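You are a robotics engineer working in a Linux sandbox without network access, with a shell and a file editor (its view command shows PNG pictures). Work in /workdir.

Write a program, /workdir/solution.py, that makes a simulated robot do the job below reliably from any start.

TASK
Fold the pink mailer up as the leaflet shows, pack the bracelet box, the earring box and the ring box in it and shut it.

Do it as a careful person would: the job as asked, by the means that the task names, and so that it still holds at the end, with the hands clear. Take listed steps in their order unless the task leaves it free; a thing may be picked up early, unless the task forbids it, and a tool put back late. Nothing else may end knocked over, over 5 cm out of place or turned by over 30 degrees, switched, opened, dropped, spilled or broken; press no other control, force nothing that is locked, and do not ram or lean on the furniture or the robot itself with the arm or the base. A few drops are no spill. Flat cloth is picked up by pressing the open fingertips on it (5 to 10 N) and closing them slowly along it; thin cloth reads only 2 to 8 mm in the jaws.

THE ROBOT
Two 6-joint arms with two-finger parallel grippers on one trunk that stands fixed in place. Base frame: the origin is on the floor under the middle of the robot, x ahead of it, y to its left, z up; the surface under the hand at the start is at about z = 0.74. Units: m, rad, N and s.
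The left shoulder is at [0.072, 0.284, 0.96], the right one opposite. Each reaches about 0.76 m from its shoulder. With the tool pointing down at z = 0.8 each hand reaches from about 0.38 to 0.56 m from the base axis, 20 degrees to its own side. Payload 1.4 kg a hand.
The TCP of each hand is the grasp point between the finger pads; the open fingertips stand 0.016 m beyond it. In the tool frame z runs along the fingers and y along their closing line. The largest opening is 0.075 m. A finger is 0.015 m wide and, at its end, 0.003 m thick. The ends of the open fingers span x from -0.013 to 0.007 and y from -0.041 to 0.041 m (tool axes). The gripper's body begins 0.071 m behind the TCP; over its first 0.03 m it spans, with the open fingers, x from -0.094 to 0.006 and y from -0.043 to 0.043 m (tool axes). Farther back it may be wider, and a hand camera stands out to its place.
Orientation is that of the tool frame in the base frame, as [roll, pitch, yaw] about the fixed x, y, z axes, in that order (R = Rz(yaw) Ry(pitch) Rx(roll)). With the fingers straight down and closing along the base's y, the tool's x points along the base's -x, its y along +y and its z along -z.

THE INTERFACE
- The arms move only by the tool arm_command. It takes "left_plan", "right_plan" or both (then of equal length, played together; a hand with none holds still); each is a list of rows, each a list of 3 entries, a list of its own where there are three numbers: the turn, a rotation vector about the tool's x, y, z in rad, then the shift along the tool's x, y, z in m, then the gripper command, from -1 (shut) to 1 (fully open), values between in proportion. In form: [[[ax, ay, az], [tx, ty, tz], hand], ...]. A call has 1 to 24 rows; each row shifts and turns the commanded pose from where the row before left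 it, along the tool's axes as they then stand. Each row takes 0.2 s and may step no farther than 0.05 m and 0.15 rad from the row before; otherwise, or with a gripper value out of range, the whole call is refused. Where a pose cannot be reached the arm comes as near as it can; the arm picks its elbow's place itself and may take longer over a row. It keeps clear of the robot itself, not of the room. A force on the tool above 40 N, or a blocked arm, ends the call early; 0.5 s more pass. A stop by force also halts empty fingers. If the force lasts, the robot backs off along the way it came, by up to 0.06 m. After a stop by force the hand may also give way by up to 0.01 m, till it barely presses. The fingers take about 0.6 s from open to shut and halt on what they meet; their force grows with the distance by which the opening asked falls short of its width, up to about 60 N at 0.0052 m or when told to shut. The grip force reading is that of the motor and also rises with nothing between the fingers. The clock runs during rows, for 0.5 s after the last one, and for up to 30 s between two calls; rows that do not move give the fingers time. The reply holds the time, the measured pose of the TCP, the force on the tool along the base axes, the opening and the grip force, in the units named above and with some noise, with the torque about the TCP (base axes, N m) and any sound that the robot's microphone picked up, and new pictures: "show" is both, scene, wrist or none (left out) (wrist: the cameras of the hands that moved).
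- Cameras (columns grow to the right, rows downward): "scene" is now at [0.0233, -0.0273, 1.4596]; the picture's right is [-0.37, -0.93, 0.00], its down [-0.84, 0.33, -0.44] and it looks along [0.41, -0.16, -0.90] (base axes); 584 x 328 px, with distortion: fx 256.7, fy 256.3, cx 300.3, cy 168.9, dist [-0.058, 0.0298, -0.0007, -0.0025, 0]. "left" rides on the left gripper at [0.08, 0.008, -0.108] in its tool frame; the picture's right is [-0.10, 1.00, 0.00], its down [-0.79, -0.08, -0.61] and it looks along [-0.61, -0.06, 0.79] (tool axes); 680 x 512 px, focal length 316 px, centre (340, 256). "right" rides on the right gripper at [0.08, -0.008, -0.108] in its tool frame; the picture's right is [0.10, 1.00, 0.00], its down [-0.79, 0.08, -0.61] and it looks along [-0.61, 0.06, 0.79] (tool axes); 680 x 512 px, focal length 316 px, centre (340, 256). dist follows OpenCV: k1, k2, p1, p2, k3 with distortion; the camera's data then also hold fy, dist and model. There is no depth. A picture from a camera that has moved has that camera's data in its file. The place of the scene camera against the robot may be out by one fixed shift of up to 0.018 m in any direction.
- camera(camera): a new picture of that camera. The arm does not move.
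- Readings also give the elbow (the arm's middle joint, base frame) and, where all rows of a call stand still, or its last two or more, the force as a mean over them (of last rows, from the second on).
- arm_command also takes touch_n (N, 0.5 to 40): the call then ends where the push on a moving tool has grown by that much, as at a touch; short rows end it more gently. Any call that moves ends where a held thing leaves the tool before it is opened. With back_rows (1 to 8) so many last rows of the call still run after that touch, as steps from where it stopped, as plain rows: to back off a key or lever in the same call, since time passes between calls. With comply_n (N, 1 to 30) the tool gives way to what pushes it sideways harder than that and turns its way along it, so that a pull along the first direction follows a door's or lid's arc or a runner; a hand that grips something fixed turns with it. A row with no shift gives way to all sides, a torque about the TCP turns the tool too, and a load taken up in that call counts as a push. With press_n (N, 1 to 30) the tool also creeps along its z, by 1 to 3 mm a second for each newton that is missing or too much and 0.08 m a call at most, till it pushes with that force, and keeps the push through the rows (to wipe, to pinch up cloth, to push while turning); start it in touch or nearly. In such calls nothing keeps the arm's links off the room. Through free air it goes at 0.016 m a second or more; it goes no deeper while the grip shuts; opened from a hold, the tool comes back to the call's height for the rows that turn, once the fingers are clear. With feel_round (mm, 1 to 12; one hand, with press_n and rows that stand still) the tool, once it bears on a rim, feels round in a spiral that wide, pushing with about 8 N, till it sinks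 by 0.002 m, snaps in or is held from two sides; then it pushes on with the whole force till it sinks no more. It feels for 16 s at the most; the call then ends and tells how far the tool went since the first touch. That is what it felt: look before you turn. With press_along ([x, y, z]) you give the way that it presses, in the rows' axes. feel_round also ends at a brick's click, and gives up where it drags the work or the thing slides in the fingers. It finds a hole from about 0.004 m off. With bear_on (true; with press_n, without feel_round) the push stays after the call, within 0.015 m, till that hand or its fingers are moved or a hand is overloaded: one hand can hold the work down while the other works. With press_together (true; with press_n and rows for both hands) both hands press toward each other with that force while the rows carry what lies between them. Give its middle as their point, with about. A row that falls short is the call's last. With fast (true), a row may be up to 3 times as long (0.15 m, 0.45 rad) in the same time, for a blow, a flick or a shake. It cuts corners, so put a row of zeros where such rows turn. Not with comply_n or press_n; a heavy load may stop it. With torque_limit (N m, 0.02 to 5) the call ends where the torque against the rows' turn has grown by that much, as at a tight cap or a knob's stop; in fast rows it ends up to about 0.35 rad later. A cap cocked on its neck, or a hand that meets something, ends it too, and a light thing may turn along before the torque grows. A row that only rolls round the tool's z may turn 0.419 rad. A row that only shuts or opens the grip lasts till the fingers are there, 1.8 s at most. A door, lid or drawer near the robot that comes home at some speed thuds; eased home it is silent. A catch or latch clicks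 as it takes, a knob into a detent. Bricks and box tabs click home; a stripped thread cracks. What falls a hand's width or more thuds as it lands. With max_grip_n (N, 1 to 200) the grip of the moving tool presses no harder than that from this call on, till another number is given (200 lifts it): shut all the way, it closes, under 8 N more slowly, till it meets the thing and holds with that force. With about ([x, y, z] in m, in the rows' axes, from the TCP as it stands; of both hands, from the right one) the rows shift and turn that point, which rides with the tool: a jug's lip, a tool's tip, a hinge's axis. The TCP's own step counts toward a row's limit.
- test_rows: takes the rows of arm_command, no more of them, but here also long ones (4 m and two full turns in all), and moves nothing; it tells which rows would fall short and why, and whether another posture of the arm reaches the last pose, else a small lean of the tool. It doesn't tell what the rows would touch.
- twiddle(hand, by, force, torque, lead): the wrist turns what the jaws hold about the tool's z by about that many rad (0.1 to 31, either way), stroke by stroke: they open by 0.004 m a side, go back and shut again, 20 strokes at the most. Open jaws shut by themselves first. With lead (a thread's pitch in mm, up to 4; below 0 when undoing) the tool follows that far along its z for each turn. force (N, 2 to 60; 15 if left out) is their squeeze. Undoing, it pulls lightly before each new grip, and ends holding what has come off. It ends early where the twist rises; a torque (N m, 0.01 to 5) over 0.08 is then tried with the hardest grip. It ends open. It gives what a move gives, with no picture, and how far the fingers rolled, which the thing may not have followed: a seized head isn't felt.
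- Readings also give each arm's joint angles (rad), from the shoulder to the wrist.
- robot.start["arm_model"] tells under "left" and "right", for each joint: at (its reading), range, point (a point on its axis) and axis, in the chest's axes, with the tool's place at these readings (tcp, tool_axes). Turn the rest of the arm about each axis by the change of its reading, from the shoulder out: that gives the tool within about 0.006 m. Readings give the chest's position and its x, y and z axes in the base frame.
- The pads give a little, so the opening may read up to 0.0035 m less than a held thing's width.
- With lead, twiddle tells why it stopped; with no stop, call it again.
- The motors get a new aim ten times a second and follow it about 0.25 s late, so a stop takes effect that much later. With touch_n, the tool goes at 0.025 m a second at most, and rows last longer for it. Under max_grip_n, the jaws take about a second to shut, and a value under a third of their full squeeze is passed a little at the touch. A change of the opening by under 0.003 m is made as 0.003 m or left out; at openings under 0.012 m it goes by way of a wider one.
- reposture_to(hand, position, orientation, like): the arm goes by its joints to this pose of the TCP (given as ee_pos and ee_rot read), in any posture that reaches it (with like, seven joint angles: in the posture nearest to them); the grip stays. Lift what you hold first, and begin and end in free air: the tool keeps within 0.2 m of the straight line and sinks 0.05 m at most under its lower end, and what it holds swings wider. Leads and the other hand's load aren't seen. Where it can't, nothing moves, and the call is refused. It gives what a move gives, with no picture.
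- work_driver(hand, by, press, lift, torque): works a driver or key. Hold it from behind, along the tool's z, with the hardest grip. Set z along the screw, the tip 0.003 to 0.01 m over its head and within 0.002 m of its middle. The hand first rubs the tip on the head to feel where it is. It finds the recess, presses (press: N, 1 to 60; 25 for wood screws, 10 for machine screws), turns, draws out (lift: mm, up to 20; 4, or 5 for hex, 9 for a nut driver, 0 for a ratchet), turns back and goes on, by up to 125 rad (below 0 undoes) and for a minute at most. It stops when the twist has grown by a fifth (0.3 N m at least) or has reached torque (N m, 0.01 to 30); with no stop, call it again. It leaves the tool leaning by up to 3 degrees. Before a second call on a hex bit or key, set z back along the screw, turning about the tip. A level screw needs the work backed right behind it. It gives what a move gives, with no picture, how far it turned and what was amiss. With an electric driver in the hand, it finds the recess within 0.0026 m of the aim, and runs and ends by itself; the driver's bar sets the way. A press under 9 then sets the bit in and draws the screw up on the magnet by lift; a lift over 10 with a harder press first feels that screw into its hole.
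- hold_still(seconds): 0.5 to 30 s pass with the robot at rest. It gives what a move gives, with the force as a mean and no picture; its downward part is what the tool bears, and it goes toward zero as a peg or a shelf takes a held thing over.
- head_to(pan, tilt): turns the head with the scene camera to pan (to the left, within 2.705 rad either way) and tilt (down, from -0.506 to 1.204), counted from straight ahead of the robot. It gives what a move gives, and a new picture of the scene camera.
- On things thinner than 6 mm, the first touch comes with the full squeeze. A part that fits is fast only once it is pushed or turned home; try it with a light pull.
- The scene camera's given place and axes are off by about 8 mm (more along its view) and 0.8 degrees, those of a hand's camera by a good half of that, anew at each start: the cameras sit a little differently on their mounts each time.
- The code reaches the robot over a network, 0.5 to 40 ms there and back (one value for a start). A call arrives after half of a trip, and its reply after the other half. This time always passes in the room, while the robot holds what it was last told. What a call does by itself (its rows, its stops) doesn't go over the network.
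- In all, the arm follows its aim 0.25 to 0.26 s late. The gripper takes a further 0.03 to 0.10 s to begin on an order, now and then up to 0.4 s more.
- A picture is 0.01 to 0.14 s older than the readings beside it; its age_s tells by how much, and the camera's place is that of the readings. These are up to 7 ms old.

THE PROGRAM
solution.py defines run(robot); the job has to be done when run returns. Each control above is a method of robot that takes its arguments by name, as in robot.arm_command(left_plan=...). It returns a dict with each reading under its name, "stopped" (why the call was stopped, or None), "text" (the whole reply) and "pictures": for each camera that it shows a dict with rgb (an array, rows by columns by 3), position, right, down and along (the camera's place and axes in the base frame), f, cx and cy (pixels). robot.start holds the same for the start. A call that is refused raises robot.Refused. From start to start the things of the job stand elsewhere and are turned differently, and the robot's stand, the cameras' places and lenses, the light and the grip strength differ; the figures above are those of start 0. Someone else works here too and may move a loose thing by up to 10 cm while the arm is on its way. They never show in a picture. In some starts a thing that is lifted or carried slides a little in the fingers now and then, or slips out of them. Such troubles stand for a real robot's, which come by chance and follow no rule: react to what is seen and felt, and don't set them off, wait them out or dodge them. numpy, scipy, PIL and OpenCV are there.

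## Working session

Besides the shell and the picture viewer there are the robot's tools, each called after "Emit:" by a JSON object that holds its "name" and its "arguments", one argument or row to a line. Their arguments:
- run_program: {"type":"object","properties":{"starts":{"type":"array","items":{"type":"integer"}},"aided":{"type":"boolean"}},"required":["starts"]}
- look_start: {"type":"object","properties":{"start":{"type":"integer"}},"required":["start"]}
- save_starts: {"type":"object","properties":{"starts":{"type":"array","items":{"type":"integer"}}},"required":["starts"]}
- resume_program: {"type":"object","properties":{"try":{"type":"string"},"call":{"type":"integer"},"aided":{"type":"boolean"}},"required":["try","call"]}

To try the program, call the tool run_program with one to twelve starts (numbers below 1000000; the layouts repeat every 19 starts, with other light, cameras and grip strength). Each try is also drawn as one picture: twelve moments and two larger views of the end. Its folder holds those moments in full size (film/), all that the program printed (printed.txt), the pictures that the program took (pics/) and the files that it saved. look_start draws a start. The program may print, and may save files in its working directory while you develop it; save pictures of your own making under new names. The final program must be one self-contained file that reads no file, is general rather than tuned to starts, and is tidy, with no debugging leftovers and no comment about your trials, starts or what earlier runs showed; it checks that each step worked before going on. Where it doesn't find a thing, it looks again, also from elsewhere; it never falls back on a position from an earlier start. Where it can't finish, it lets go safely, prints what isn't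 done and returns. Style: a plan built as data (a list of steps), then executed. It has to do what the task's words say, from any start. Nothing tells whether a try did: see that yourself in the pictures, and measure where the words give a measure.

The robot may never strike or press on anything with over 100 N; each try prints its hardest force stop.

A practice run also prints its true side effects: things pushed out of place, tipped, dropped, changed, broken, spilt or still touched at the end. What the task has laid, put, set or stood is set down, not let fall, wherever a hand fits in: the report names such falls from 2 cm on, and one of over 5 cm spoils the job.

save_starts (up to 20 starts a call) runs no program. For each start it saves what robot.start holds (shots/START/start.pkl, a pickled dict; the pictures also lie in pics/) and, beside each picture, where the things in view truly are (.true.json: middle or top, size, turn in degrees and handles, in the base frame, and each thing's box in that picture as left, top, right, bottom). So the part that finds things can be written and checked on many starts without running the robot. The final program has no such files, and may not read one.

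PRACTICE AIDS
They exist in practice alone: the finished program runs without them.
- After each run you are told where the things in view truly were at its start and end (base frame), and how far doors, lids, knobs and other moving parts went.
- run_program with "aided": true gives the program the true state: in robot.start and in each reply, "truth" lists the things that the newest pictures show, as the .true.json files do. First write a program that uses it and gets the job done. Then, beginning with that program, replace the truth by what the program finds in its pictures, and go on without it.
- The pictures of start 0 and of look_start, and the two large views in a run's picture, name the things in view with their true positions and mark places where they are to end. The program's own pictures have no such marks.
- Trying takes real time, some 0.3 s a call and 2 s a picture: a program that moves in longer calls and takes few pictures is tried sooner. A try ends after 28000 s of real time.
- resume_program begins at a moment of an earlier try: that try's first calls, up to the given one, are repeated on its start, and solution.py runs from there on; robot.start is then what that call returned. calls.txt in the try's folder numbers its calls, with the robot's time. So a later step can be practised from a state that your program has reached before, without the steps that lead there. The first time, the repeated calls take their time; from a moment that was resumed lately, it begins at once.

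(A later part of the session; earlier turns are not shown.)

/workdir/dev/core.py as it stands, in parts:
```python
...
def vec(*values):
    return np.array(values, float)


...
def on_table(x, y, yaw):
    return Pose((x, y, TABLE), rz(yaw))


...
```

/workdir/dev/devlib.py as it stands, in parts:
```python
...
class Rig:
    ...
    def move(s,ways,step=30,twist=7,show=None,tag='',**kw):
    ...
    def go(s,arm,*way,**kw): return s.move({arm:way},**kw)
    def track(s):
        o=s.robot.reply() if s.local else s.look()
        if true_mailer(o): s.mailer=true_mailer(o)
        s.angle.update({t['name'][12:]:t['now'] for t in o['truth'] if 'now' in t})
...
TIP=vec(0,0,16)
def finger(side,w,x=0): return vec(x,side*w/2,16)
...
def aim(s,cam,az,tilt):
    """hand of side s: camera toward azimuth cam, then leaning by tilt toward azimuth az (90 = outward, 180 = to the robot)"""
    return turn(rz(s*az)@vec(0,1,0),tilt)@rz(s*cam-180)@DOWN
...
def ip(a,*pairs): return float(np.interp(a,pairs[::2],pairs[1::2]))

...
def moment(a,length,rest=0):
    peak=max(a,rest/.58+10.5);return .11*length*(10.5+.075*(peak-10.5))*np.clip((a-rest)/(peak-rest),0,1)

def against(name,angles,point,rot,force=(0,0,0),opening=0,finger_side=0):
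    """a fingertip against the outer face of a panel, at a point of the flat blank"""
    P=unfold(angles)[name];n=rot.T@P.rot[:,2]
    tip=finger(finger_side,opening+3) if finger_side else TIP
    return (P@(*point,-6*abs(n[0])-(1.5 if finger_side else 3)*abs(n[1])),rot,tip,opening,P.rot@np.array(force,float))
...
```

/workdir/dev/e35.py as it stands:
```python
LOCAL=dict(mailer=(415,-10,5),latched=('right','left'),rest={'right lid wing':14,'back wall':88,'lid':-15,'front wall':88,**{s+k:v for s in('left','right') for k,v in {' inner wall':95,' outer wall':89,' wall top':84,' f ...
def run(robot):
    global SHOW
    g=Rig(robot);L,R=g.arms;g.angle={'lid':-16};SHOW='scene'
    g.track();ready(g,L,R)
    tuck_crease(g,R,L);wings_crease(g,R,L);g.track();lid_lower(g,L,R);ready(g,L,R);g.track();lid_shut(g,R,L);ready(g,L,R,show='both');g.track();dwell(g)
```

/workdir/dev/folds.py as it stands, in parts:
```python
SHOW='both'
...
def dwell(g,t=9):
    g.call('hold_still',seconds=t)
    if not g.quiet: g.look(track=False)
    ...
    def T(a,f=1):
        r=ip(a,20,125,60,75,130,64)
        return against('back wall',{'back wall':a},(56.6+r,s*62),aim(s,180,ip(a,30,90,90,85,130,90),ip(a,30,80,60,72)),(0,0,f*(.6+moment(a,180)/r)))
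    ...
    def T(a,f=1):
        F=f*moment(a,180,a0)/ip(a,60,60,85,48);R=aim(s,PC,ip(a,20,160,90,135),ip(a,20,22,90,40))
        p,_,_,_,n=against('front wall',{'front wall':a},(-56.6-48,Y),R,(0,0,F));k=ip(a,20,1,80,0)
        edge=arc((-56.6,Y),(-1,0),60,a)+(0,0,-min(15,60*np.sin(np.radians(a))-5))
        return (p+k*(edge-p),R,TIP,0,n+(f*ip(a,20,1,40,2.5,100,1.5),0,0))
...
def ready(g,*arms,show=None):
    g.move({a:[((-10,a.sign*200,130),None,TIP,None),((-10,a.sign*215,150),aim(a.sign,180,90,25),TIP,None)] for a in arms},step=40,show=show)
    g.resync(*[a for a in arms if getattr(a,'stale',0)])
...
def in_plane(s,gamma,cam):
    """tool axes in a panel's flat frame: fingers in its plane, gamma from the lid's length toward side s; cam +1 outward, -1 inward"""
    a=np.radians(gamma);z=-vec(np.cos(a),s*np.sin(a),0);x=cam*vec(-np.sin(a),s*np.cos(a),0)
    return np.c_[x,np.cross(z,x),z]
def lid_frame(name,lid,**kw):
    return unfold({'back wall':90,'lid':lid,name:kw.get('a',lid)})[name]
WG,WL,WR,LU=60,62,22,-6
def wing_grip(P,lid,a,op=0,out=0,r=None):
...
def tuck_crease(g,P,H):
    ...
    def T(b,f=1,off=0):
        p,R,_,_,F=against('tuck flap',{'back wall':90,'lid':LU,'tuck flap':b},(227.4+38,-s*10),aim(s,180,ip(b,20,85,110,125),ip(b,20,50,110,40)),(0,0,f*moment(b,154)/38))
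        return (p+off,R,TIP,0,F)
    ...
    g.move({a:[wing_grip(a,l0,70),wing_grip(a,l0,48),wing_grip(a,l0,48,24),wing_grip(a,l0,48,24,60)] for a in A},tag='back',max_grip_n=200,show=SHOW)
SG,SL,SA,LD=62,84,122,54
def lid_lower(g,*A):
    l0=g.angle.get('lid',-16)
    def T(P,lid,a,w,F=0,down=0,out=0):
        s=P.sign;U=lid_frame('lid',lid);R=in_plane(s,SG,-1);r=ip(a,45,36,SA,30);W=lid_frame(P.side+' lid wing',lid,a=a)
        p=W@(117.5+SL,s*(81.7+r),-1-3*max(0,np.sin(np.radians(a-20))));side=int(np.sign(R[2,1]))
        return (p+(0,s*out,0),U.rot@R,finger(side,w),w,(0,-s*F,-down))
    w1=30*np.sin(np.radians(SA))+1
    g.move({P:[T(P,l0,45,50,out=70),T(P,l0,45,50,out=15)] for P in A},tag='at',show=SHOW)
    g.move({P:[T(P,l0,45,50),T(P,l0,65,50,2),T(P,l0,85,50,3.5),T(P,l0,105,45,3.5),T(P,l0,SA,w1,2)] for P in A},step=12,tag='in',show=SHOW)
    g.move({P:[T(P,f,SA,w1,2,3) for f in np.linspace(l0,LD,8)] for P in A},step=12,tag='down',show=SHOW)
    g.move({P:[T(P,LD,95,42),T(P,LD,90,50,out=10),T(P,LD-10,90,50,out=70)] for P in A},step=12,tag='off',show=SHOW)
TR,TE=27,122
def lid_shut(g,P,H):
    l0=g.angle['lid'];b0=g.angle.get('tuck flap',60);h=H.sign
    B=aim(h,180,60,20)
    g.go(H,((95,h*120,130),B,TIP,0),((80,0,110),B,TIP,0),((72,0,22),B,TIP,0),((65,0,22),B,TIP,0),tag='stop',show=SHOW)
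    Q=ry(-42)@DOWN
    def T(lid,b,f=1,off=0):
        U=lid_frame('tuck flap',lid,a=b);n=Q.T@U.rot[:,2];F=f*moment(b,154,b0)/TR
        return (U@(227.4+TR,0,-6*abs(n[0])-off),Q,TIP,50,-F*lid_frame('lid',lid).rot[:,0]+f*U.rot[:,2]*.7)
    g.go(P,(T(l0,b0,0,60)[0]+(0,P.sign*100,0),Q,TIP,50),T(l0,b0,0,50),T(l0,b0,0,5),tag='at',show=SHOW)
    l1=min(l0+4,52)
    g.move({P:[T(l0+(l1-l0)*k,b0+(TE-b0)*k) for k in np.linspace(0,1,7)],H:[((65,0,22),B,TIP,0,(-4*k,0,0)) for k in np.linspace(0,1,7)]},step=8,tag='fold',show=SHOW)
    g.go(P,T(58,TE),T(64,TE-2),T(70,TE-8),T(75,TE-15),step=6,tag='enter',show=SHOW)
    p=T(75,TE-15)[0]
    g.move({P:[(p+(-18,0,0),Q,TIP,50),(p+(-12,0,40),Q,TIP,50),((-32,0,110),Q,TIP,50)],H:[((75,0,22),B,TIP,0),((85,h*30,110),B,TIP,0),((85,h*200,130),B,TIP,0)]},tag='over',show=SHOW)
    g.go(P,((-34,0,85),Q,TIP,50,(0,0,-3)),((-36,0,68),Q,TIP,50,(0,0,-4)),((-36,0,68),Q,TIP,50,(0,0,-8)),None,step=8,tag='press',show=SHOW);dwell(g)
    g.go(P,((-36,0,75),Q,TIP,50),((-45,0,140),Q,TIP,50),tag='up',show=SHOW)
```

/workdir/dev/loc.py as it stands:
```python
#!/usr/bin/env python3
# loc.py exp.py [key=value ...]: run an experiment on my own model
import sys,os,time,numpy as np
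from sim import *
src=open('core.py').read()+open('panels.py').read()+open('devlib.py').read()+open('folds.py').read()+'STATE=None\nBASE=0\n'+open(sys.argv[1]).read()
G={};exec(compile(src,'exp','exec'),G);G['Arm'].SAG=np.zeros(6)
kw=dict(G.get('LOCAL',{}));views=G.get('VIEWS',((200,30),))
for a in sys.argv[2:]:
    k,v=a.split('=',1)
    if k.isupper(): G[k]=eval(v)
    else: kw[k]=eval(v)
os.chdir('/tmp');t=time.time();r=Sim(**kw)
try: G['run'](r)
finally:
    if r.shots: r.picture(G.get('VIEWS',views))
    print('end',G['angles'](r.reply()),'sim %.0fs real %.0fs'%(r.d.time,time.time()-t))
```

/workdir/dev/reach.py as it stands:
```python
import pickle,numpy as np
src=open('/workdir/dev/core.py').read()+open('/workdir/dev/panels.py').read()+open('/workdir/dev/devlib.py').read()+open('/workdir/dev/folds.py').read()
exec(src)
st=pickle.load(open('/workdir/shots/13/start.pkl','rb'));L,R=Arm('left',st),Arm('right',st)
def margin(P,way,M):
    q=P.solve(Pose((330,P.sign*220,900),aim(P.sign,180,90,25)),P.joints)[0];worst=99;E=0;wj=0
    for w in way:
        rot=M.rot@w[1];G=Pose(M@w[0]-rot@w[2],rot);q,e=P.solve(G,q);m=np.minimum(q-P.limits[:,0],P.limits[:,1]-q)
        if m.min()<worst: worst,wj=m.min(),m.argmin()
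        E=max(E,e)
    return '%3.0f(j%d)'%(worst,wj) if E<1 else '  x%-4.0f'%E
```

```bash
cd /workdir/dev; sed -i 's/aim(s,180,ip(b,20,85,110,125),ip(b,20,50,110,40))/aim(s,180,ip(b,20,100,110,125),ip(b,20,57,110,42))/; s/Q=ry(-42)@DOWN/Q=ry(-35)@DOWN/' folds.py; sed -i 's/mailer=(415,-10,5)/mailer=(380,0,0)/' e35.py; ./loc.py e35.py 2>&1| ./f3
```

```text
1 l(-8,216,150) e(2,1,0) F(2,0,1) w75 r(-8,-216,150) e(2,-1,0) F(2,0,1) w75 Rw=14 lid=-15 M380,0,740 -0 t0 
2 at r(117,-9,210) e(-1,1,2) F(0,0,1) l(72,67,122) e(-1,-1,0) F(5,0,-1) w50 Rw=14 lid=-13 M380,0,740 0 t0 
3 grip l(65,69,124) e(2,1,0) F(5,1,-1) w3 Rw=14 lid=-4 M380,2,741 0 t1 Lm0~lid:5 Lm1~llw:4 Lm1~lid:5 Lm2~llw:4 Lp0~lid:5 Lp1~llw:3 Lp1~lid:6 Lp2~llw:3
4 to45 r(54,5,202) e(4,-5,-4) F(10,0,3) Rw=14 lid=-6 tuck=33 M376,3,740 -2 t0 Lm0~lid:27 Lm1~llw:5 Lm1~lid:20 Lm2~llw:7 Lp0~lid:14 Lp1~llw:11 Lp1~lid:16 Lp2~llw:10 Rm0~tf:7 Rm2~tf:4 
5 to90 r(39,6,182) e(8,-4,0) F(6,0,7) Rw=14 lid=-5 tuck=86 M375,3,740 -2 t0 Lm0~lid:27 Lm1~llw:5 Lm1~lid:19 Lm2~llw:9 Lp0~lid:13 Lp1~llw:10 Lp1~lid:15 Lp2~llw:10 Rm0~tf:8 Rm1~tf:1 Rm2~tf:0 
6 to122 r(45,6,164) e(13,-4,6) F(-3,-2,11) Rw=14 lid=2 tuck=120 M373,2,740 -1 t0 Lm0~lid:25 Lm1~llw:6 Lm1~lid:15 Lm2~llw:7 Lp0~lid:13 Lp1~llw:11 Lp1~lid:15 Lp2~llw:11 Rm0~tf:8
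7 back r(45,-121,220) e(0,-1,-2) F(1,0,-2) Rw=14 tuck=66 M373,2,740 -0 t0 Lm0~lid:7 Lm1~llw:5 Lm1~lid:8 Lm2~llw:5 Lp0~lid:7 Lp1~llw:5 Lp1~lid:6 Lp2~llw:4 Rm0~tf:6
8 grip r(58,-102,126) e(0,1,2) F(-1,0,1) w3 Rw=14 tuck=65 M374,1,740 -0 t0 Lm0~lid:5 Lm1~llw:4 Lm1~lid:6 Lm2~llw:4 Lp0~lid:6 Lp1~llw:4 Lp1~lid:6 Lp2~llw:3 Rm0~rlw:14 Rm1~rlw:10 Rp0~rlw:10 Rp1~rlw:11
9 regrip l(63,105,124) e(0,1,0) F(-4,0,0) w3 Rw=14 tuck=65 M375,0,740 0 t0 Lm0~llw:13 Lm1~llw:14 Lp0~llw:10 Lp1~llw:10 Rm0~rlw:19 Rm1~rlw:8 Rp0~rlw:12 Rp1~rlw:10
10 turn r(49,-85,130) e(8,-4,3) F(-1,-16,3) w8 l(48,85,128) e(7,4,2) F(-2,16,2) w7 Lw=85 Rw=85 lid=-4 tuck=63 M376,0,740 0 t0 Lm0~llw:46 Lm1~llw:58 Lm2~tf:71 Lp0~llw:20 Lp1~llw:52 Rm0~rlw:13 Rm1~rlw:54 Rp0~rlw:47 Rp1~rlw:68 Rp2~tf:76
11 back r(13,-130,160) e(1,1,0) F(4,2,-2) w24 l(13,130,160) e(1,-1,0) F(4,-2,-2) w24 Lw=45 Rw=45 lid=-3 tuck=65 M371,0,740 0 t0 Lm0~llw:40 Lm1~llw:76 Lm2~tf:50 Lp0~llw:21 Lp1~llw:66 Rm0~rlw:20 Rm1~rlw:65 Rp0~rlw:40 Rp1~rlw:81 Rp2~tf:52
13 at l(38,124,147) e(0,-1,0) F(4,1,-1) w50 r(38,-124,147) e(0,1,0) F(4,-1,-1) w50 Lw=45 Rw=45 lid=-3 tuck=65 M371,0,740 0 t0 
14 in l(44,83,149) e(10,13,1) F(5,13,0) w27 r(43,-83,149) e(10,-13,1) F(4,-13,0) w27 Lw=30 Rw=30 lid=2 tuck=65 M372,0,740 -0 t0 Lm0~llw:11 Lm0~lid:25 Lp0~llw:1 Lp1~llw:10 Rm0~rlw:2 Rm1~rlw:13 Rp0~lid:24 Rp0~rlw:10
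15 down l(-24,71,88) e(4,1,-1) F(3,2,6) w27 r(-23,-71,89) e(5,-1,0) F(3,-3,6) w27 Lw=6 Rw=6 lid=60 tuck=64 M369,5,743 1 t3 Lm0~llw:4 Lm0~lid:17 Lp1~llw:1 Rm1~rlw:1 Rp0~lid:17 Rp0~rlw:6 llw~low:19 llw~lwt:6 rlw~row:19 rlw~rwt:6
16 off l(-26,156,99) e(-1,-1,-1) F(0,-3,-4) w50 r(-26,-156,99) e(-1,1,-1) F(0,3,-4) w50 Lw=25 Rw=24 lid=31 tuck=64 M368,7,740 3 t0 Lm0~llw:2 Lm0~lid:2 Lm1~lid:1 Rp0~lid:2 Rp0~rlw:2 llw~low:2 llw~lwt:3 rlw~row:2 rlw~rwt:3
17 l(-10,215,149) e(0,0,-1) F(1,0,-2) w50 r(-10,-215,149) e(0,0,-1) F(1,0,-2) w50 Lw=25 Rw=24 lid=31 tuck=64 M368,7,740 3 t0 
18 stop l(71,-1,46) e(6,-1,24) F(9,0,17) Lw=25 Rw=24 lid=40 tuck=83 M367,8,740 3 t0 Lcam~tf:17 Lm0~bw:1 Lm1~bw:4 Lp0~bw:9 Lp1~bw:11 llw~low:1 
19 at r(-28,1,165) e(-1,1,0) F(-1,0,1) w50 Lw=25 Rw=24 lid=41 tuck=82 M364,9,740 1 t0 Lcam~Rp1!:17 Lcam~tf:10 Lp0~bw:2 Lp1~bw:10 llw~low:3 rlw~row:1
20 fold r(-23,4,131) e(-2,4,1) F(-10,0,10) w50 l(87,-2,37) e(22,-2,15) F(9,2,9) Lw=11 Rw=11 lid=68 tuck=81 M363,11,760 -2 t21 Lcam~Rp1:18 Lcam~Rp1!:20 Lcam~Rp2!:27 Lcam~tf:15 Lp1~bw:12 llw~low:6 rlw~row:6
21 enter r(-39,7,79) e(16,7,15) F(-10,-1,10) w50 Lw=8 Rw=8 lid=73 tuck=103 M374,13,740 0 t0 Lcam~Rp1:16 Lcam~Rp2:11 Lcam~Rp2!:40 Lcam~tf:15 Lp1~bw:16 Lp1~lid:2 Lp2~bw:3 Rm0~tf:37 fw~liw:0 fw~lwt:5 fw~riw:0 fw~rwt:5 fw~tf:12 llw~low:6 rlw~row:6
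22 over r(-33,0,111) e(-1,0,1) F(-3,-3,1) w50 l(86,201,129) e(1,1,-1) F(6,0,0) Lw=24 Rw=24 lid=42 tuck=68 M372,13,747 2 t7 Lcam~Rp2:6 Lcam~Rp2!:21 Lcam~lid:1 Lm1~bw:1 Lm2~bw:1 Lp2~bw:4 Rm0~tf:5 Rm1~tf:1 llw~low:6 rlw~row:6
23 press r(-43,-3,64) e(-7,-3,-4) F(-1,-1,7) w50 Lw=23 Rw=23 lid=43 tuck=94 M375,12,740 3 t0 Rm1~tf:2 Rm2~tf:3 Rp0~fw:3 Rp2~tf:3 llw~low:5 rlw~row:5
25 look Lw=23 Rw=23 lid=44 tuck=93 M375,12,740 3 t0
26 up r(-44,0,139) e(1,0,-1) F(1,0,-1) w50 Lw=24 Rw=24 lid=39 tuck=66 M378,12,740 3 t0 Rm2~tf:1 Rp0~fw:3 Rp2~tf:3 llw~low:3 rlw~row:3
27 l(-10,215,150) e(0,0,0) F(4,-1,0) r(-10,-215,150) e(0,0,0) F(-4,1,0) w50 Lw=24 Rw=24 lid=38 tuck=66 M377,11,740 4 t0 
29 look Lw=24 Rw=25 lid=38 tuck=66 M377,11,740 4 t0
end Lw=24 Rw=25 lid=38 tuck=66 M377,11,740 4 t0 sim 83s real 19s
```

```bash
cd /workdir/dev; cat > l12.py <<'E'
LOCAL=dict(mailer=(375,0,0),latched=('right','left'),rest={'right lid wing':45,'left lid wing':45,'tuck flap':65,'back wall':88,'lid':-4,'front wall':88,**{s+k:v for s in('left','right') for k,v in {' inner wall':95,' outer wall':89,' wall top':84,' front ear':90,' back ear':90}.items()}});VIEWS=((180,85),(180,10),(270,5))
def run(robot):
    global SHOW
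    g=Rig(robot);L,R=g.arms;g.angle={'lid':-16};SHOW='scene'
    g.track();ready(g,L,R)
    lid_lower(g,L,R)
E
./loc.py l12.py | ./f3
```

```text
1 l(-8,215,150) e(2,0,0) F(2,0,1) w75 r(-8,-215,150) e(2,0,0) F(2,0,1) w75 Lw=45 Rw=45 lid=-4 tuck=65 M375,-0,740 0 t0 
2 at l(39,124,147) e(0,-1,-1) F(4,1,-1) w50 r(39,-124,147) e(0,1,-1) F(4,-1,-1) w50 Lw=45 Rw=45 lid=-4 tuck=65 M375,-0,740 0 t0 
3 in l(38,76,148) e(4,6,0) F(4,8,-1) w26 r(38,-76,148) e(4,-6,0) F(4,-8,-1) w26 Lw=112 Rw=112 tuck=65 M375,-0,740 0 t0 Lm0~lid:5 Lp0~llw:6 Rm0~rlw:6 Rp0~lid:5
4 down l(-27,74,88) e(1,4,-1) F(1,8,7) w27 r(-27,-74,88) e(1,-4,-1) F(1,-8,7) w27 Lw=116 Rw=116 lid=55 tuck=65 M375,-0,740 0 t0 Lm0~lid:4 Lp0~llw:6 Rm0~rlw:6 Rp0~lid:4 
5 off l(-26,156,99) e(-1,-1,-1) F(0,-2,-4) w50 r(-26,-156,99) e(-1,1,-1) F(0,2,-4) w50 Lw=88 Rw=88 lid=44 tuck=65 M375,-0,740 0 t0 Lp0~llw:5 Rm0~rlw:5 bw~lwt:1 bw~rwt:1 liw~llw:3 riw~rlw:2
end Lw=88 Rw=88 lid=44 tuck=65 M375,-0,740 0 t0 sim 14s real 3s
```

View /tmp/a.png

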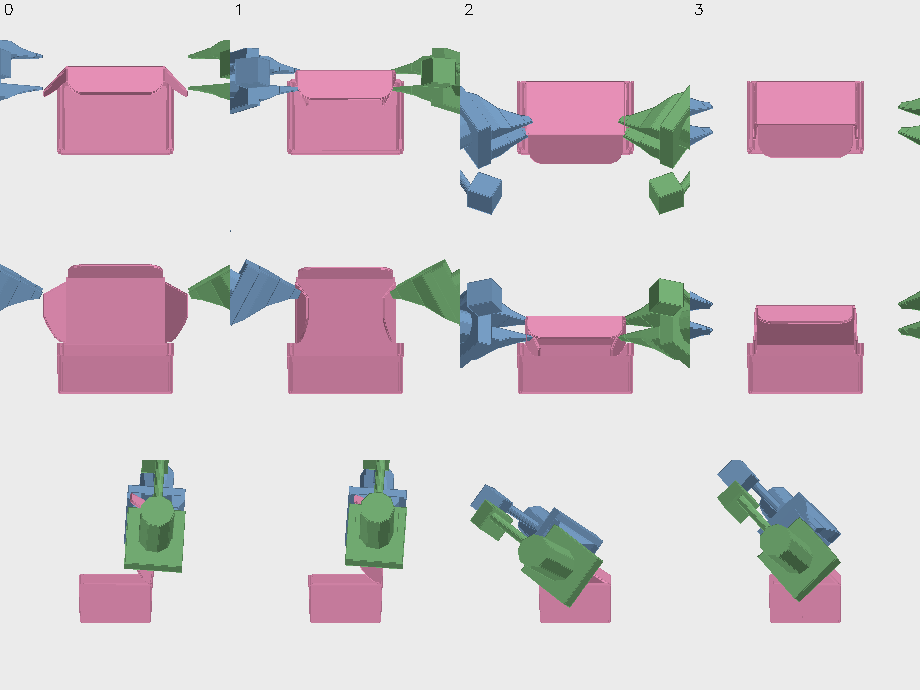

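```bash
cd /workdir/dev; python3 - <<'E'
s=open('folds.py').read()
s=s.replace("WG,WL,WR,LU=60,62,22,-6","WG,WL,WR,LU=72,55,24,-6").replace("WB=92","WB=88").replace("SG,SL,SA,LD=62,84,122,54","SG,SL,SA,LD=62,77,120,52")
s=s.replace("[T(P,l0,45,50),T(P,l0,65,50,2),T(P,l0,85,50,3.5),T(P,l0,105,45,3.5),T(P,l0,SA,w1,2)]","[T(P,l0,45,55),T(P,l0,65,55,2.5),T(P,l0,85,55,4.5),T(P,l0,105,55,4.5),T(P,l0,SA,55,4),T(P,l0,SA,w1,4)]")
s=s.replace("T(P,f,SA,w1,2,3)","T(P,f,SA,w1,4,3)").replace("B=aim(h,180,60,20)","B=aim(h,100,90,35)")
s=s.replace("g.go(H,((95,h*120,130),B,TIP,0),((80,0,110),B,TIP,0),((72,0,22),B,TIP,0),((65,0,22),B,TIP,0)","g.go(H,((95,h*180,120),B,TIP,0),((90,h*60,70),B,TIP,0),((80,0,25),B,TIP,0),((64,0,25),B,TIP,0)").replace("((65,0,22),B,TIP,0,(-4*k,0,0))","((64,0,25),B,TIP,0,(-4*k,0,0))")
s=s.replace("H:[((75,0,22),B,TIP,0),((85,h*30,110),B,TIP,0),((85,h*200,130),B,TIP,0)]","H:[((80,0,25),B,TIP,0),((90,h*60,90),B,TIP,0),((85,h*200,130),B,TIP,0)]")
open('folds.py','w').write(s)
E
./loc.py e35.py 2>&1| ./f3 | tail -22
```

```text
6 to122 r(44,6,165) e(12,-4,6) F(-3,-2,11) Rw=14 tuck=120 M374,1,740 -0 t0 Lm0~lid:27 Lm1~llw:9 Lm1~lid:12 Lm2~llw:8 Lp0~lid:11 Lp1~llw:9 Lp1~lid:14 Lp2~llw:6 Rm0~tf:9
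7 back r(45,-121,220) e(0,-1,-2) F(1,0,-2) Rw=14 tuck=66 M374,1,740 -0 t0 Lm0~lid:7 Lm1~llw:6 Lm1~lid:6 Lm2~llw:5 Lp0~lid:6 Lp1~llw:6 Lp1~lid:6 Lp2~llw:6 Rm0~tf:6
8 grip r(56,-104,120) e(0,1,2) F(-1,0,2) w3 Rw=14 lid=-2 tuck=65 M375,1,740 -0 t0 Lm0~lid:5 Lm1~llw:5 Lm1~lid:6 Lm2~llw:5 Lp0~lid:6 Lp1~llw:4 Lp1~lid:6 Lp2~llw:4 Rm0~rlw:9 Rm1~rlw:11 Rp0~rlw:12 Rp1~rlw:11
9 regrip l(63,106,117) e(1,1,0) F(-3,-1,1) w3 Rw=14 tuck=64 M375,1,741 -0 t1 Lm0~llw:13 Lm1~llw:9 Lp0~llw:13 Lp1~llw:9 Rm0~rlw:14 Rm1~rlw:10 Rp0~rlw:17 Rp1~rlw:12
10 turn r(40,-82,122) e(1,1,2) F(-2,-3,3) w3 l(38,84,119) e(-1,1,-1) F(-2,4,2) w3 Lw=88 Rw=88 lid=-3 tuck=64 M377,2,741 -0 t0 Lm0~llw:9 Lm1~llw:11 Lp0~llw:10 Lp1~llw:10 Rm0~rlw:10 Rm1~rlw:13 Rp0~rlw:13 Rp1~rlw:11
11 back r(5,-135,142) e(0,1,0) F(4,3,-4) w24 l(5,135,142) e(0,-1,0) F(4,-3,-4) w24 Lw=46 Rw=45 lid=-2 tuck=64 M376,1,740 -0 t0 Lm0~llw:17 Lm1~llw:14 Lp0~llw:15 Lp1~llw:17 Rm0~rlw:16 Rm1~rlw:17 Rp0~rlw:18 Rp1~rlw:18
13 at l(37,124,140) e(0,-1,0) F(4,1,-1) w50 r(37,-124,140) e(0,1,0) F(4,-1,-1) w50 Lw=46 Rw=45 lid=-2 tuck=64 M376,1,740 -0 t0 
14 in l(32,72,141) e(1,1,1) F(5,6,-1) w27 r(33,-72,141) e(2,-1,1) F(5,-6,-1) w27 Lw=119 Rw=119 tuck=64 M374,1,740 -0 t0 Lm0~lid:1 Lm1~lid:5 Lp0~llw:5 Rm0~rlw:5 Rp0~lid:1 Rp1~lid:5
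15 down l(-23,72,88) e(-1,1,1) F(1,7,7) w27 r(-23,-72,88) e(-1,0,1) F(1,-7,7) w27 Lw=119 Rw=119 lid=53 tuck=64 M374,1,740 -0 t0 Lm0~lid:4 Lm1~lid:1 Lp0~llw:5 Rm0~rlw:5 Rp0~lid:4 Rp1~lid:0 
16 off l(-20,157,97) e(-1,0,-1) F(0,-2,-4) w50 r(-20,-157,97) e(-1,0,-1) F(0,2,-4) w50 Lw=86 Rw=86 lid=33 tuck=64 M375,1,740 -0 t0 Lp0~llw:6 Rm0~rlw:6 bw~lwt:1 bw~rwt:1 liw~llw:2 riw~rlw:3
17 l(-10,215,149) e(0,0,-1) F(1,0,-2) w50 r(-10,-215,149) e(0,0,-1) F(1,0,-2) w50 Lw=86 Rw=86 lid=32 tuck=64 M375,1,740 -0 t0 liw~llw:1 riw~rlw:1
18 stop l(71,-1,29) e(7,-1,4) F(6,-1,1) Lw=87 Rw=87 lid=35 tuck=64 M364,-2,740 2 t0 Lbody~lid:9 bw~lwt:1 bw~rwt:1 liw~llw:3 riw~rlw:3
19 at r(-30,1,163) e(-1,1,0) F(-1,0,1) w50 Lw=87 Rw=87 lid=35 tuck=64 M364,-2,740 2 t0 Lbody~lid:3 Lwrist~Rbody!:1 bw~lwt:1 bw~rwt:1 liw~llw:1 riw~rlw:1
20 fold r(-33,2,126) e(-11,2,-2) F(-11,-1,12) w50 l(76,0,28) e(12,0,3) F(6,1,0) Lw=88 Rw=88 lid=67 tuck=70 M363,-1,748 2 t8 Lbody~lid:7 Lm2~lid:7 Lwrist~Rbody!:6 Lwrist~Rp2!:4 Rp0~tf:13 bw~lwt:0 bw~rwt:0 liw~llw:2 riw~rlw:2
21 enter r(-55,4,75) e(0,4,12) F(-15,-5,19) w50 Lw=88 Rw=88 lid=92 tuck=42 M365,1,740 1 t0 Lm2~bw:9 Lm2~lid:8 Lwrist~Rbody!:5 Rm0~tf:7 Rp0~tf:20 fw~tf:7 liw~llw:2 riw~rlw:2
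22 over r(-32,0,111) e(0,0,1) F(-3,-3,0) w50 l(84,202,128) e(-1,2,-2) F(1,0,-1) Lw=88 Rw=88 lid=78 tuck=51 M365,1,740 1 t0 Lm2~bw:9 Rm0~tf:7 Rp0~tf:18 fw~tf:6 liw~llw:1 riw~rlw:2
23 press r(-39,-1,73) e(-3,-1,5) F(-4,-4,18) w50 Lw=88 Rw=88 lid=87 tuck=38 M365,2,740 1 t0 Rm0~lid:1 Rp0~lid:17 fw~tf:5 liw~llw:2 riw~rlw:2
25 look Lw=88 Rw=88 lid=87 tuck=45 M366,4,740 1 t0
26 up r(-44,0,139) e(1,0,-1) F(1,0,-1) w50 Lw=88 Rw=88 lid=79 tuck=51 M366,4,740 1 t0 Rm0~lid:4 Rp0~lid:17 bw~lwt:3 bw~rwt:3 fw~lwt:2 fw~rwt:2 fw~tf:7 liw~llw:2 riw~rlw:2
27 l(-10,214,150) e(0,-1,0) F(-5,-1,0) r(-10,-215,150) e(0,0,0) F(-4,1,0) w50 Lw=88 Rw=88 lid=74 tuck=51 M366,4,740 1 t0 liw~llw:1 riw~rlw:1
29 look Lw=88 Rw=88 lid=73 tuck=51 M366,4,740 1 t0
end Lw=88 Rw=88 lid=73 tuck=51 M366,4,740 1 t0 sim 85s real 22s
```

```bash
cd /workdir/dev; python3 - <<'E'
s=open('folds.py').read()
i=s.index('TR,TE=')
s=s[:i]+'''TR,TE=27,120
def lid_shut(g,P,H):
    l0=g.angle['lid'];b0=g.angle.get('tuck flap',62);h=H.sign;Y=h*8
    B=aim(h,180,80,62);stop=lambda d=0,F=0:((65+d,h*22,28),B,TIP,0,(-F,0,0))
    Q=aim(P.sign,180,170,35)
    def T(lid,b,f=1,off=0):
        U=lid_frame('tuck flap',lid,a=b);n=Q.T@U.rot[:,2];F=f*moment(b,154,b0)/TR;c,sn=np.cos(np.radians(b)),np.sin(np.radians(b))
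        return (U@(227.4+TR,Y,-6*abs(n[0])-off),Q,TIP,40,U.rot@vec((f*150-F*(TR+110*c))/(110*sn),0,F))
    g.move({H:[((100,h*200,110),B,TIP,0),((90,h*120,45),B,TIP,0),stop(15),stop()],P:[(T(l0,b0,0,60)[0]+(0,P.sign*100,0),Q,TIP,40),T(l0,b0,0,50),T(l0,b0,0,20),T(l0,b0,0,5)]},tag='at',show=SHOW)
    l1=min(l0+6,50)
    for ks in((0,.15,.3,.45),(.6,.75,.9,1)):
        g.move({P:[T(l0+(l1-l0)*k,b0+(TE-b0)*k) for k in ks],H:[stop(0,3.5*k) for k in ks]},step=8,tag='fold',show=SHOW)
    g.go(P,T(52,TE),T(58,TE),step=6,tag='enter',show=SHOW)
    g.go(P,T(64,TE-2),T(70,TE-8),T(76,TE-16),step=6,tag='enter',show=SHOW)
    p=T(76,TE-16)[0]
    g.move({P:[(p+(-18,0,0),Q,TIP,40),(p+(-12,0,40),Q,TIP,40),((-32,0,115),Q,TIP,40)],H:[stop(15),((90,h*120,45),B,TIP,0),((85,h*200,130),B,TIP,0)]},tag='over',show=SHOW)
    g.go(P,((-34,0,90),Q,TIP,40,(0,0,-3)),((-36,0,68),Q,TIP,40,(0,0,-4)),((-36,0,68),Q,TIP,40,(0,0,-8)),None,step=8,tag='press',show=SHOW);dwell(g)
    g.go(P,((-36,0,75),Q,TIP,40),((-45,0,140),Q,TIP,40),tag='up',show=SHOW)
'''
open('folds.py','w').write(s)
E
./loc.py e35.py 2>&1| ./f3 | sed -E 's/bw~[lr]wt:. ?//g' | tail -15
```

```text
end Lw=86 Rw=86 lid=31 tuck=64 M375,1,740 -0 t0 sim 45s real 12s
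Traceback (most recent call last):
 File "/workdir/dev/./loc.py", line 13, in <module>
 try: G['run'](r)
 ~~~~~~~~^^^
 File "exp", line 738, in run
 File "exp", line 721, in lid_shut
 File "exp", line 412, in move
 File "exp", line 361, in call
 File "/workdir/dev/sim.py", line 99, in arm_command
 o=s.rows(show,max_grip_n,**kw)
 File "/workdir/dev/sim.py", line 111, in rows
 t,sh,g=kw[k+'_plan'][r];assert np.linalg.norm(t)<=.15 and np.linalg.norm(sh)<=.05
 ^^^^^^^^^^^^^^^^^^^^^^^^^^^^^^^^^^^^^^^^^^^^^^^^^^
AssertionError
```

```bash
cd /workdir/dev; ./loc.py e35.py 2>&1| grep -m6 miss; python3 - <<'E'
from reach import *
for az,t in((80,62),(90,62),(80,45)):
    print(az,t,*[margin(L,[(vec(*p),aim(1,180,az,t),TIP)],on_table(375,0,0)) for p in((100,200,110),(90,120,45),(65,22,28))])
for az,t in((170,35),(170,25),(140,35),(180,15)):
    print(az,t,*[margin(R,[(vec(*p),aim(-1,180,az,t),TIP)],on_table(375,0,0)) for p in((-30,-100,215),(-30,8,205),(-30,8,160),(-45,8,85),(-70,8,120))])
E
```

```text
   IK miss left 40 [ -6.5  75.2  35.7  88.   32.2 -22.3]
80 62   x38    26(j3)  26(j4)
90 62  19(j3)  26(j4)  30(j4)
80 45   9(j3)  34(j3)  44(j4)
170 35  50(j3)  47(j3)  57(j3)  58(j2)  59(j2)
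170 25  39(j3)  34(j3)  44(j3)  60(j3)  53(j3)
140 35  55(j3)  58(j3)  60(j2)  48(j2)  48(j2)
180 15  25(j3)  18(j3)  29(j3)  45(j3)  39(j3)
```

```bash
cd /workdir/dev; sed -i 's/B=aim(h,180,80,62)/B=aim(h,180,85,60)/; s/((100,h\*200,110),B,TIP,0),((90,h\*120,45),B,TIP,0),stop(15)/((70,h*190,80),B,TIP,0),((85,h*120,40),B,TIP,0),stop(15)/; s/((85,h\*200,130),B,TIP,0)/((50,h*200,100),B,TIP,0)/' folds.py;  ./loc.py e35.py 2>&1| ./f3 | sed -E 's/bw~[lr]wt:. ?//g' | tail -13
```

```text
17 l(-10,215,149) e(0,0,-1) F(1,0,-2) w50 r(-10,-215,149) e(0,0,-1) F(1,0,-2) w50 Lw=86 Rw=86 lid=32 tuck=64 M375,1,740 -0 t0 liw~llw:1 riw~rlw:1
18 at l(65,22,27) e(0,0,-1) F(4,0,-2) r(-30,9,163) e(-1,1,1) F(-1,0,1) w40 Lw=86 Rw=86 lid=31 tuck=64 M375,1,740 -0 t0 liw~llw:1 riw~rlw:1
19 fold r(-28,9,142) e(0,1,3) F(-4,0,7) w40 l(64,22,27) e(-1,0,-1) F(4,0,-2) Lw=86 Rw=86 lid=32 tuck=92 M375,1,740 -0 t0 Lp0~bw:1 Rm0~tf:7 liw~llw:2 riw~rlw:2
20 fold r(-15,8,133) e(10,0,7) F(-8,0,11) w40 l(67,22,27) e(2,0,-1) F(5,-1,-2) Lw=87 Rw=87 lid=40 tuck=119 M375,0,745 0 t5 Lm0~bw:4 Lm1~bw:3 Lm2~bw:2 Lp0~bw:4 Rm0~tf:11 liw~llw:2 riw~rlw:2
21 enter r(-21,8,107) e(23,0,14) F(-6,-2,8) w40 Lw=88 Rw=88 lid=47 tuck=131 M374,0,743 1 t3 Lm0~bw:2 Lm1~bw:2 Lm2~bw:2 Rm0~tf:11 Rp0~tf:2 liw~llw:2 riw~rlw:2
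22 enter r(-36,11,74) e(21,3,12) F(-3,-1,4) w40 Lw=87 Rw=87 lid=46 tuck=120 M374,1,740 0 t0 Lm0~bw:3 Lm1~bw:2 Lp0~bw:1 Rm0~tf:2 Rp0~tf:5 liw~llw:2 riw~rlw:2
23 over r(-32,1,116) e(0,1,1) F(-3,-3,1) w40 l(51,201,100) e(1,1,0) F(4,2,-1) Lw=85 Rw=85 lid=29 tuck=78 M376,1,746 1 t6 Lm0~bw:2 Lp0~bw:1 Rcam~KEEP:10 Rm0~fw:5 Rm1~tf:4 Rp0~tf:3 liw~llw:2 riw~rlw:2
24 press r(-47,-8,59) e(-11,-8,-9) F(-1,0,4) w40 Lw=85 Rw=85 lid=30 tuck=107 M376,-0,740 1 t0 Rm0~fw:1 Rm1~tf:2 Rm2~tf:3 liw~llw:3 riw~rlw:3
26 look Lw=85 Rw=85 lid=30 tuck=107 M375,-1,740 2 t0
27 up r(-44,0,139) e(1,0,-1) F(1,0,-1) w40 Lw=83 Rw=83 lid=26 tuck=78 M386,5,740 4 t0 Rm0~fw:1 Rm2~tf:2 liw~llw:2 riw~rlw:2
28 l(-11,215,149) e(-1,0,-1) F(2,1,-1) r(-10,-215,150) e(0,0,0) F(-4,1,0) w40 Lw=82 Rw=82 lid=24 tuck=78 M386,5,740 4 t0 liw~llw:2 riw~rlw:2
30 look Lw=80 Rw=80 lid=22 tuck=78 M386,5,740 4 t0
end Lw=80 Rw=80 lid=22 tuck=78 M386,5,740 4 t0 sim 80s real 20s
```

```bash
cd /workdir/dev; python3 - <<'E'
s=open('folds.py').read()
i=s.index('SG,SL,SA,LD')
s=s[:i]+'''SG,SL,SA,LD=62,77,120,50
def staple(P,lid,a,w=None,F=0,down=0,out=0):
    s=P.sign;U=lid_frame('lid',lid);R=in_plane(s,SG,-1);r=ip(a,45,36,SA,30);W=lid_frame(P.side+' lid wing',lid,a=a);w=w or 30*np.sin(np.radians(SA))+1
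    p=W@(117.5+SL,s*(81.7+r),-1-3*max(0,np.sin(np.radians(a-20))));side=int(np.sign(R[2,1]))
    return (p+(0,s*out,0),U.rot@R,finger(side,w),w,(0,-s*F,-down))
def lid_lower(g,*A):
    l0=g.angle.get('lid',-16);T=staple
    g.move({P:[T(P,l0,45,55,out=70),T(P,l0,45,55,out=15)] for P in A},tag='at',show=SHOW)
    g.move({P:[T(P,l0,45,55),T(P,l0,65,55,2.5),T(P,l0,85,55,4.5),T(P,l0,105,55,4.5),T(P,l0,SA,55,4),T(P,l0,SA,None,4)] for P in A},step=12,tag='in',show=SHOW)
    g.move({P:[T(P,f,SA,None,4,3) for f in np.linspace(l0,LD,8)] for P in A},step=12,tag='down',show=SHOW)
TR,TE=33,118
def lid_shut(g,P,H):
    """H presses the lid, P tucks the flap"""
    s=P.sign;b0=g.angle.get('tuck flap',62)
    off=lambda a:[staple(a,LD,95,40),staple(a,LD,90,44,out=10),staple(a,LD,90,44,out=55)]
    def D(lid,F=3.5,up=0,out=0):
        p,R,_,_,n=against('lid',{'back wall':90,'lid':lid},(117.5+85,-s*14),aim(-s,180,85,35),(0,0,F))
        return (p+(0,-s*out,up),R,TIP,0,n+(0,0,-F/3))
    def T(lid,b,f=1,off=0):
        p,R,_,_,n=against('tuck flap',{'back wall':90,'lid':lid,'tuck flap':b},(227.4+TR,s*10),aim(s,180,130,50),(0,0,f*moment(b,154,b0)/TR))
        return (p+off,R,TIP,0,n)
    g.go(H,*off(H),D(LD,0,45,90),D(LD,0,25),D(LD,0),D(LD),step=20,tag='top',show=SHOW)
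    g.go(P,*off(P),T(LD,b0,0,(-10,s*100,30)),T(LD,b0,0,(-8,0,20)),step=20,tag='flap',show=SHOW)
    g.go(P,*[T(LD,b) for b in np.linspace(b0,TE,6)],step=8,tag='fold',show=SHOW)
    for ls in((54,58),(63,68,73)):
        g.move({P:[T(l,ip(l,60,TE,75,TE-12)) for l in ls],H:[D(l) for l in ls]},step=6,tag='enter',show=SHOW)
    g.go(P,T(73,TE-12,0,(-20,0,5)),T(73,TE-12,0,(-20,s*130,40)),tag='away',show=SHOW)
    g.go(H,D(80,4),D(86,4),D(90,5),None,step=6,tag='shut',show=SHOW)
    g.go(H,D(90,10),None,step=6,tag='press',show=SHOW);dwell(g)
    g.go(H,D(90,0,5),D(90,0,60,30),tag='up',show=SHOW)
'''
open('folds.py','w').write(s)
E
sed -i 's/lid_lower(g,L,R);ready(g,L,R);g.track();/lid_lower(g,L,R);/' e35.py; ./loc.py e35.py 2>&1| ./f3 | sed -E 's/bw~[lr]wt:. ?//g' | tail -16
```

```text
13 at l(37,124,140) e(0,-1,0) F(4,1,-1) w55 r(37,-124,140) e(0,1,0) F(4,-1,-1) w55 Lw=46 Rw=45 lid=-2 tuck=64 M376,1,740 -0 t0 
14 in l(33,72,141) e(2,1,1) F(5,6,-1) w27 r(33,-72,141) e(2,-1,1) F(5,-6,-1) w27 Lw=119 Rw=119 tuck=64 M374,1,740 -0 t0 Lm0~lid:1 Lm1~lid:8 Lp0~llw:7 Rm0~rlw:7 Rp0~lid:1 Rp1~lid:7
15 down l(-22,72,91) e(-1,1,1) F(0,7,7) w27 r(-22,-72,91) e(-1,-1,1) F(0,-7,7) w27 Lw=119 Rw=119 lid=51 tuck=64 M374,1,740 -0 t0 Lm0~lid:4 Lm1~lid:0 Lp0~llw:5 Rm0~rlw:5 Rp0~lid:4 Rp1~lid:1 
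16 top l(-7,16,120) e(-3,2,-2) F(1,1,3) Lw=88 Rw=117 lid=50 tuck=64 M376,3,740 -1 t0 Lp0~llw:5 Lp0~lid:2 Rm0~rlw:5 Rp0~lid:5 liw~llw:2 
17 flap r(-68,-11,143) e(-1,-1,0) F(-2,-3,2) Lw=88 Rw=88 lid=51 tuck=64 M375,8,740 -1 t0 Lp0~lid:2 Rm0~rlw:3 liw~llw:2 riw~rlw:1
18 fold r(-25,-16,107) e(16,-6,5) F(-8,-2,3) Lw=88 Rw=88 lid=57 tuck=79 M399,17,740 16 t0 Lp0~lid:6 Rm0~tf:8 liw~llw:2 riw~rlw:2
19 enter r(-22,-16,98) e(24,-6,10) F(-4,-3,4) l(-5,18,109) e(8,4,-3) F(8,-1,2) Lw=88 Rw=88 lid=63 tuck=77 M403,21,740 20 t0 Lp0~lid:4 Rm0~tf:5 liw~llw:1 riw~rlw:1
20 enter r(-28,-14,74) e(28,-4,12) F(-1,-3,4) l(-17,18,89) e(6,4,-2) F(2,1,4) Lw=88 Rw=88 lid=76 tuck=73 M404,26,741 22 t1 Lp0~lid:4 Rm0~tf:4 liw~llw:1 riw~rlw:1
21 away r(-75,-139,102) e(1,1,0) F(4,3,-4) Lw=88 Rw=88 lid=76 tuck=65 M403,26,746 22 t6 Lp0~lid:3 Rcam~KEEP:19 Rm0~tf:2 liw~llw:1 riw~rlw:1
22 shut l(-20,17,71) e(9,3,5) F(1,4,13) Lw=88 Rw=88 lid=86 tuck=47 M403,26,741 22 t1 Lp0~lid:11 fw~tf:4 liw~llw:1 riw~rlw:1
23 press l(-19,17,68) e(10,3,2) F(2,3,17) Lw=88 Rw=88 lid=87 tuck=47 M403,26,740 22 t0 Lp0~lid:12 bw~liw:1 bw~riw:1 fw~lwt:3 fw~rwt:3 fw~tf:8 liw~llw:1 riw~rlw:1
25 look Lw=88 Rw=88 lid=87 tuck=46 M403,26,740 22 t0
26 up l(-28,44,125) e(0,0,-1) F(0,-1,-1) Lw=88 Rw=88 lid=76 tuck=52 M402,26,740 22 t0 Lp0~lid:15 bw~liw:1 bw~riw:1 fw~lwt:3 fw~rwt:3 fw~tf:9 liw~llw:2 riw~rlw:2
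27 l(-10,216,149) e(0,1,-1) F(1,1,-2) r(-10,-215,151) e(0,0,1) F(-4,0,0) Lw=88 Rw=88 lid=71 tuck=52 M402,26,740 22 t0 liw~llw:1 riw~rlw:1
29 look Lw=88 Rw=88 lid=71 tuck=52 M402,26,740 22 t0
end Lw=88 Rw=88 lid=71 tuck=52 M402,26,740 22 t0 sim 80s real 21s
```

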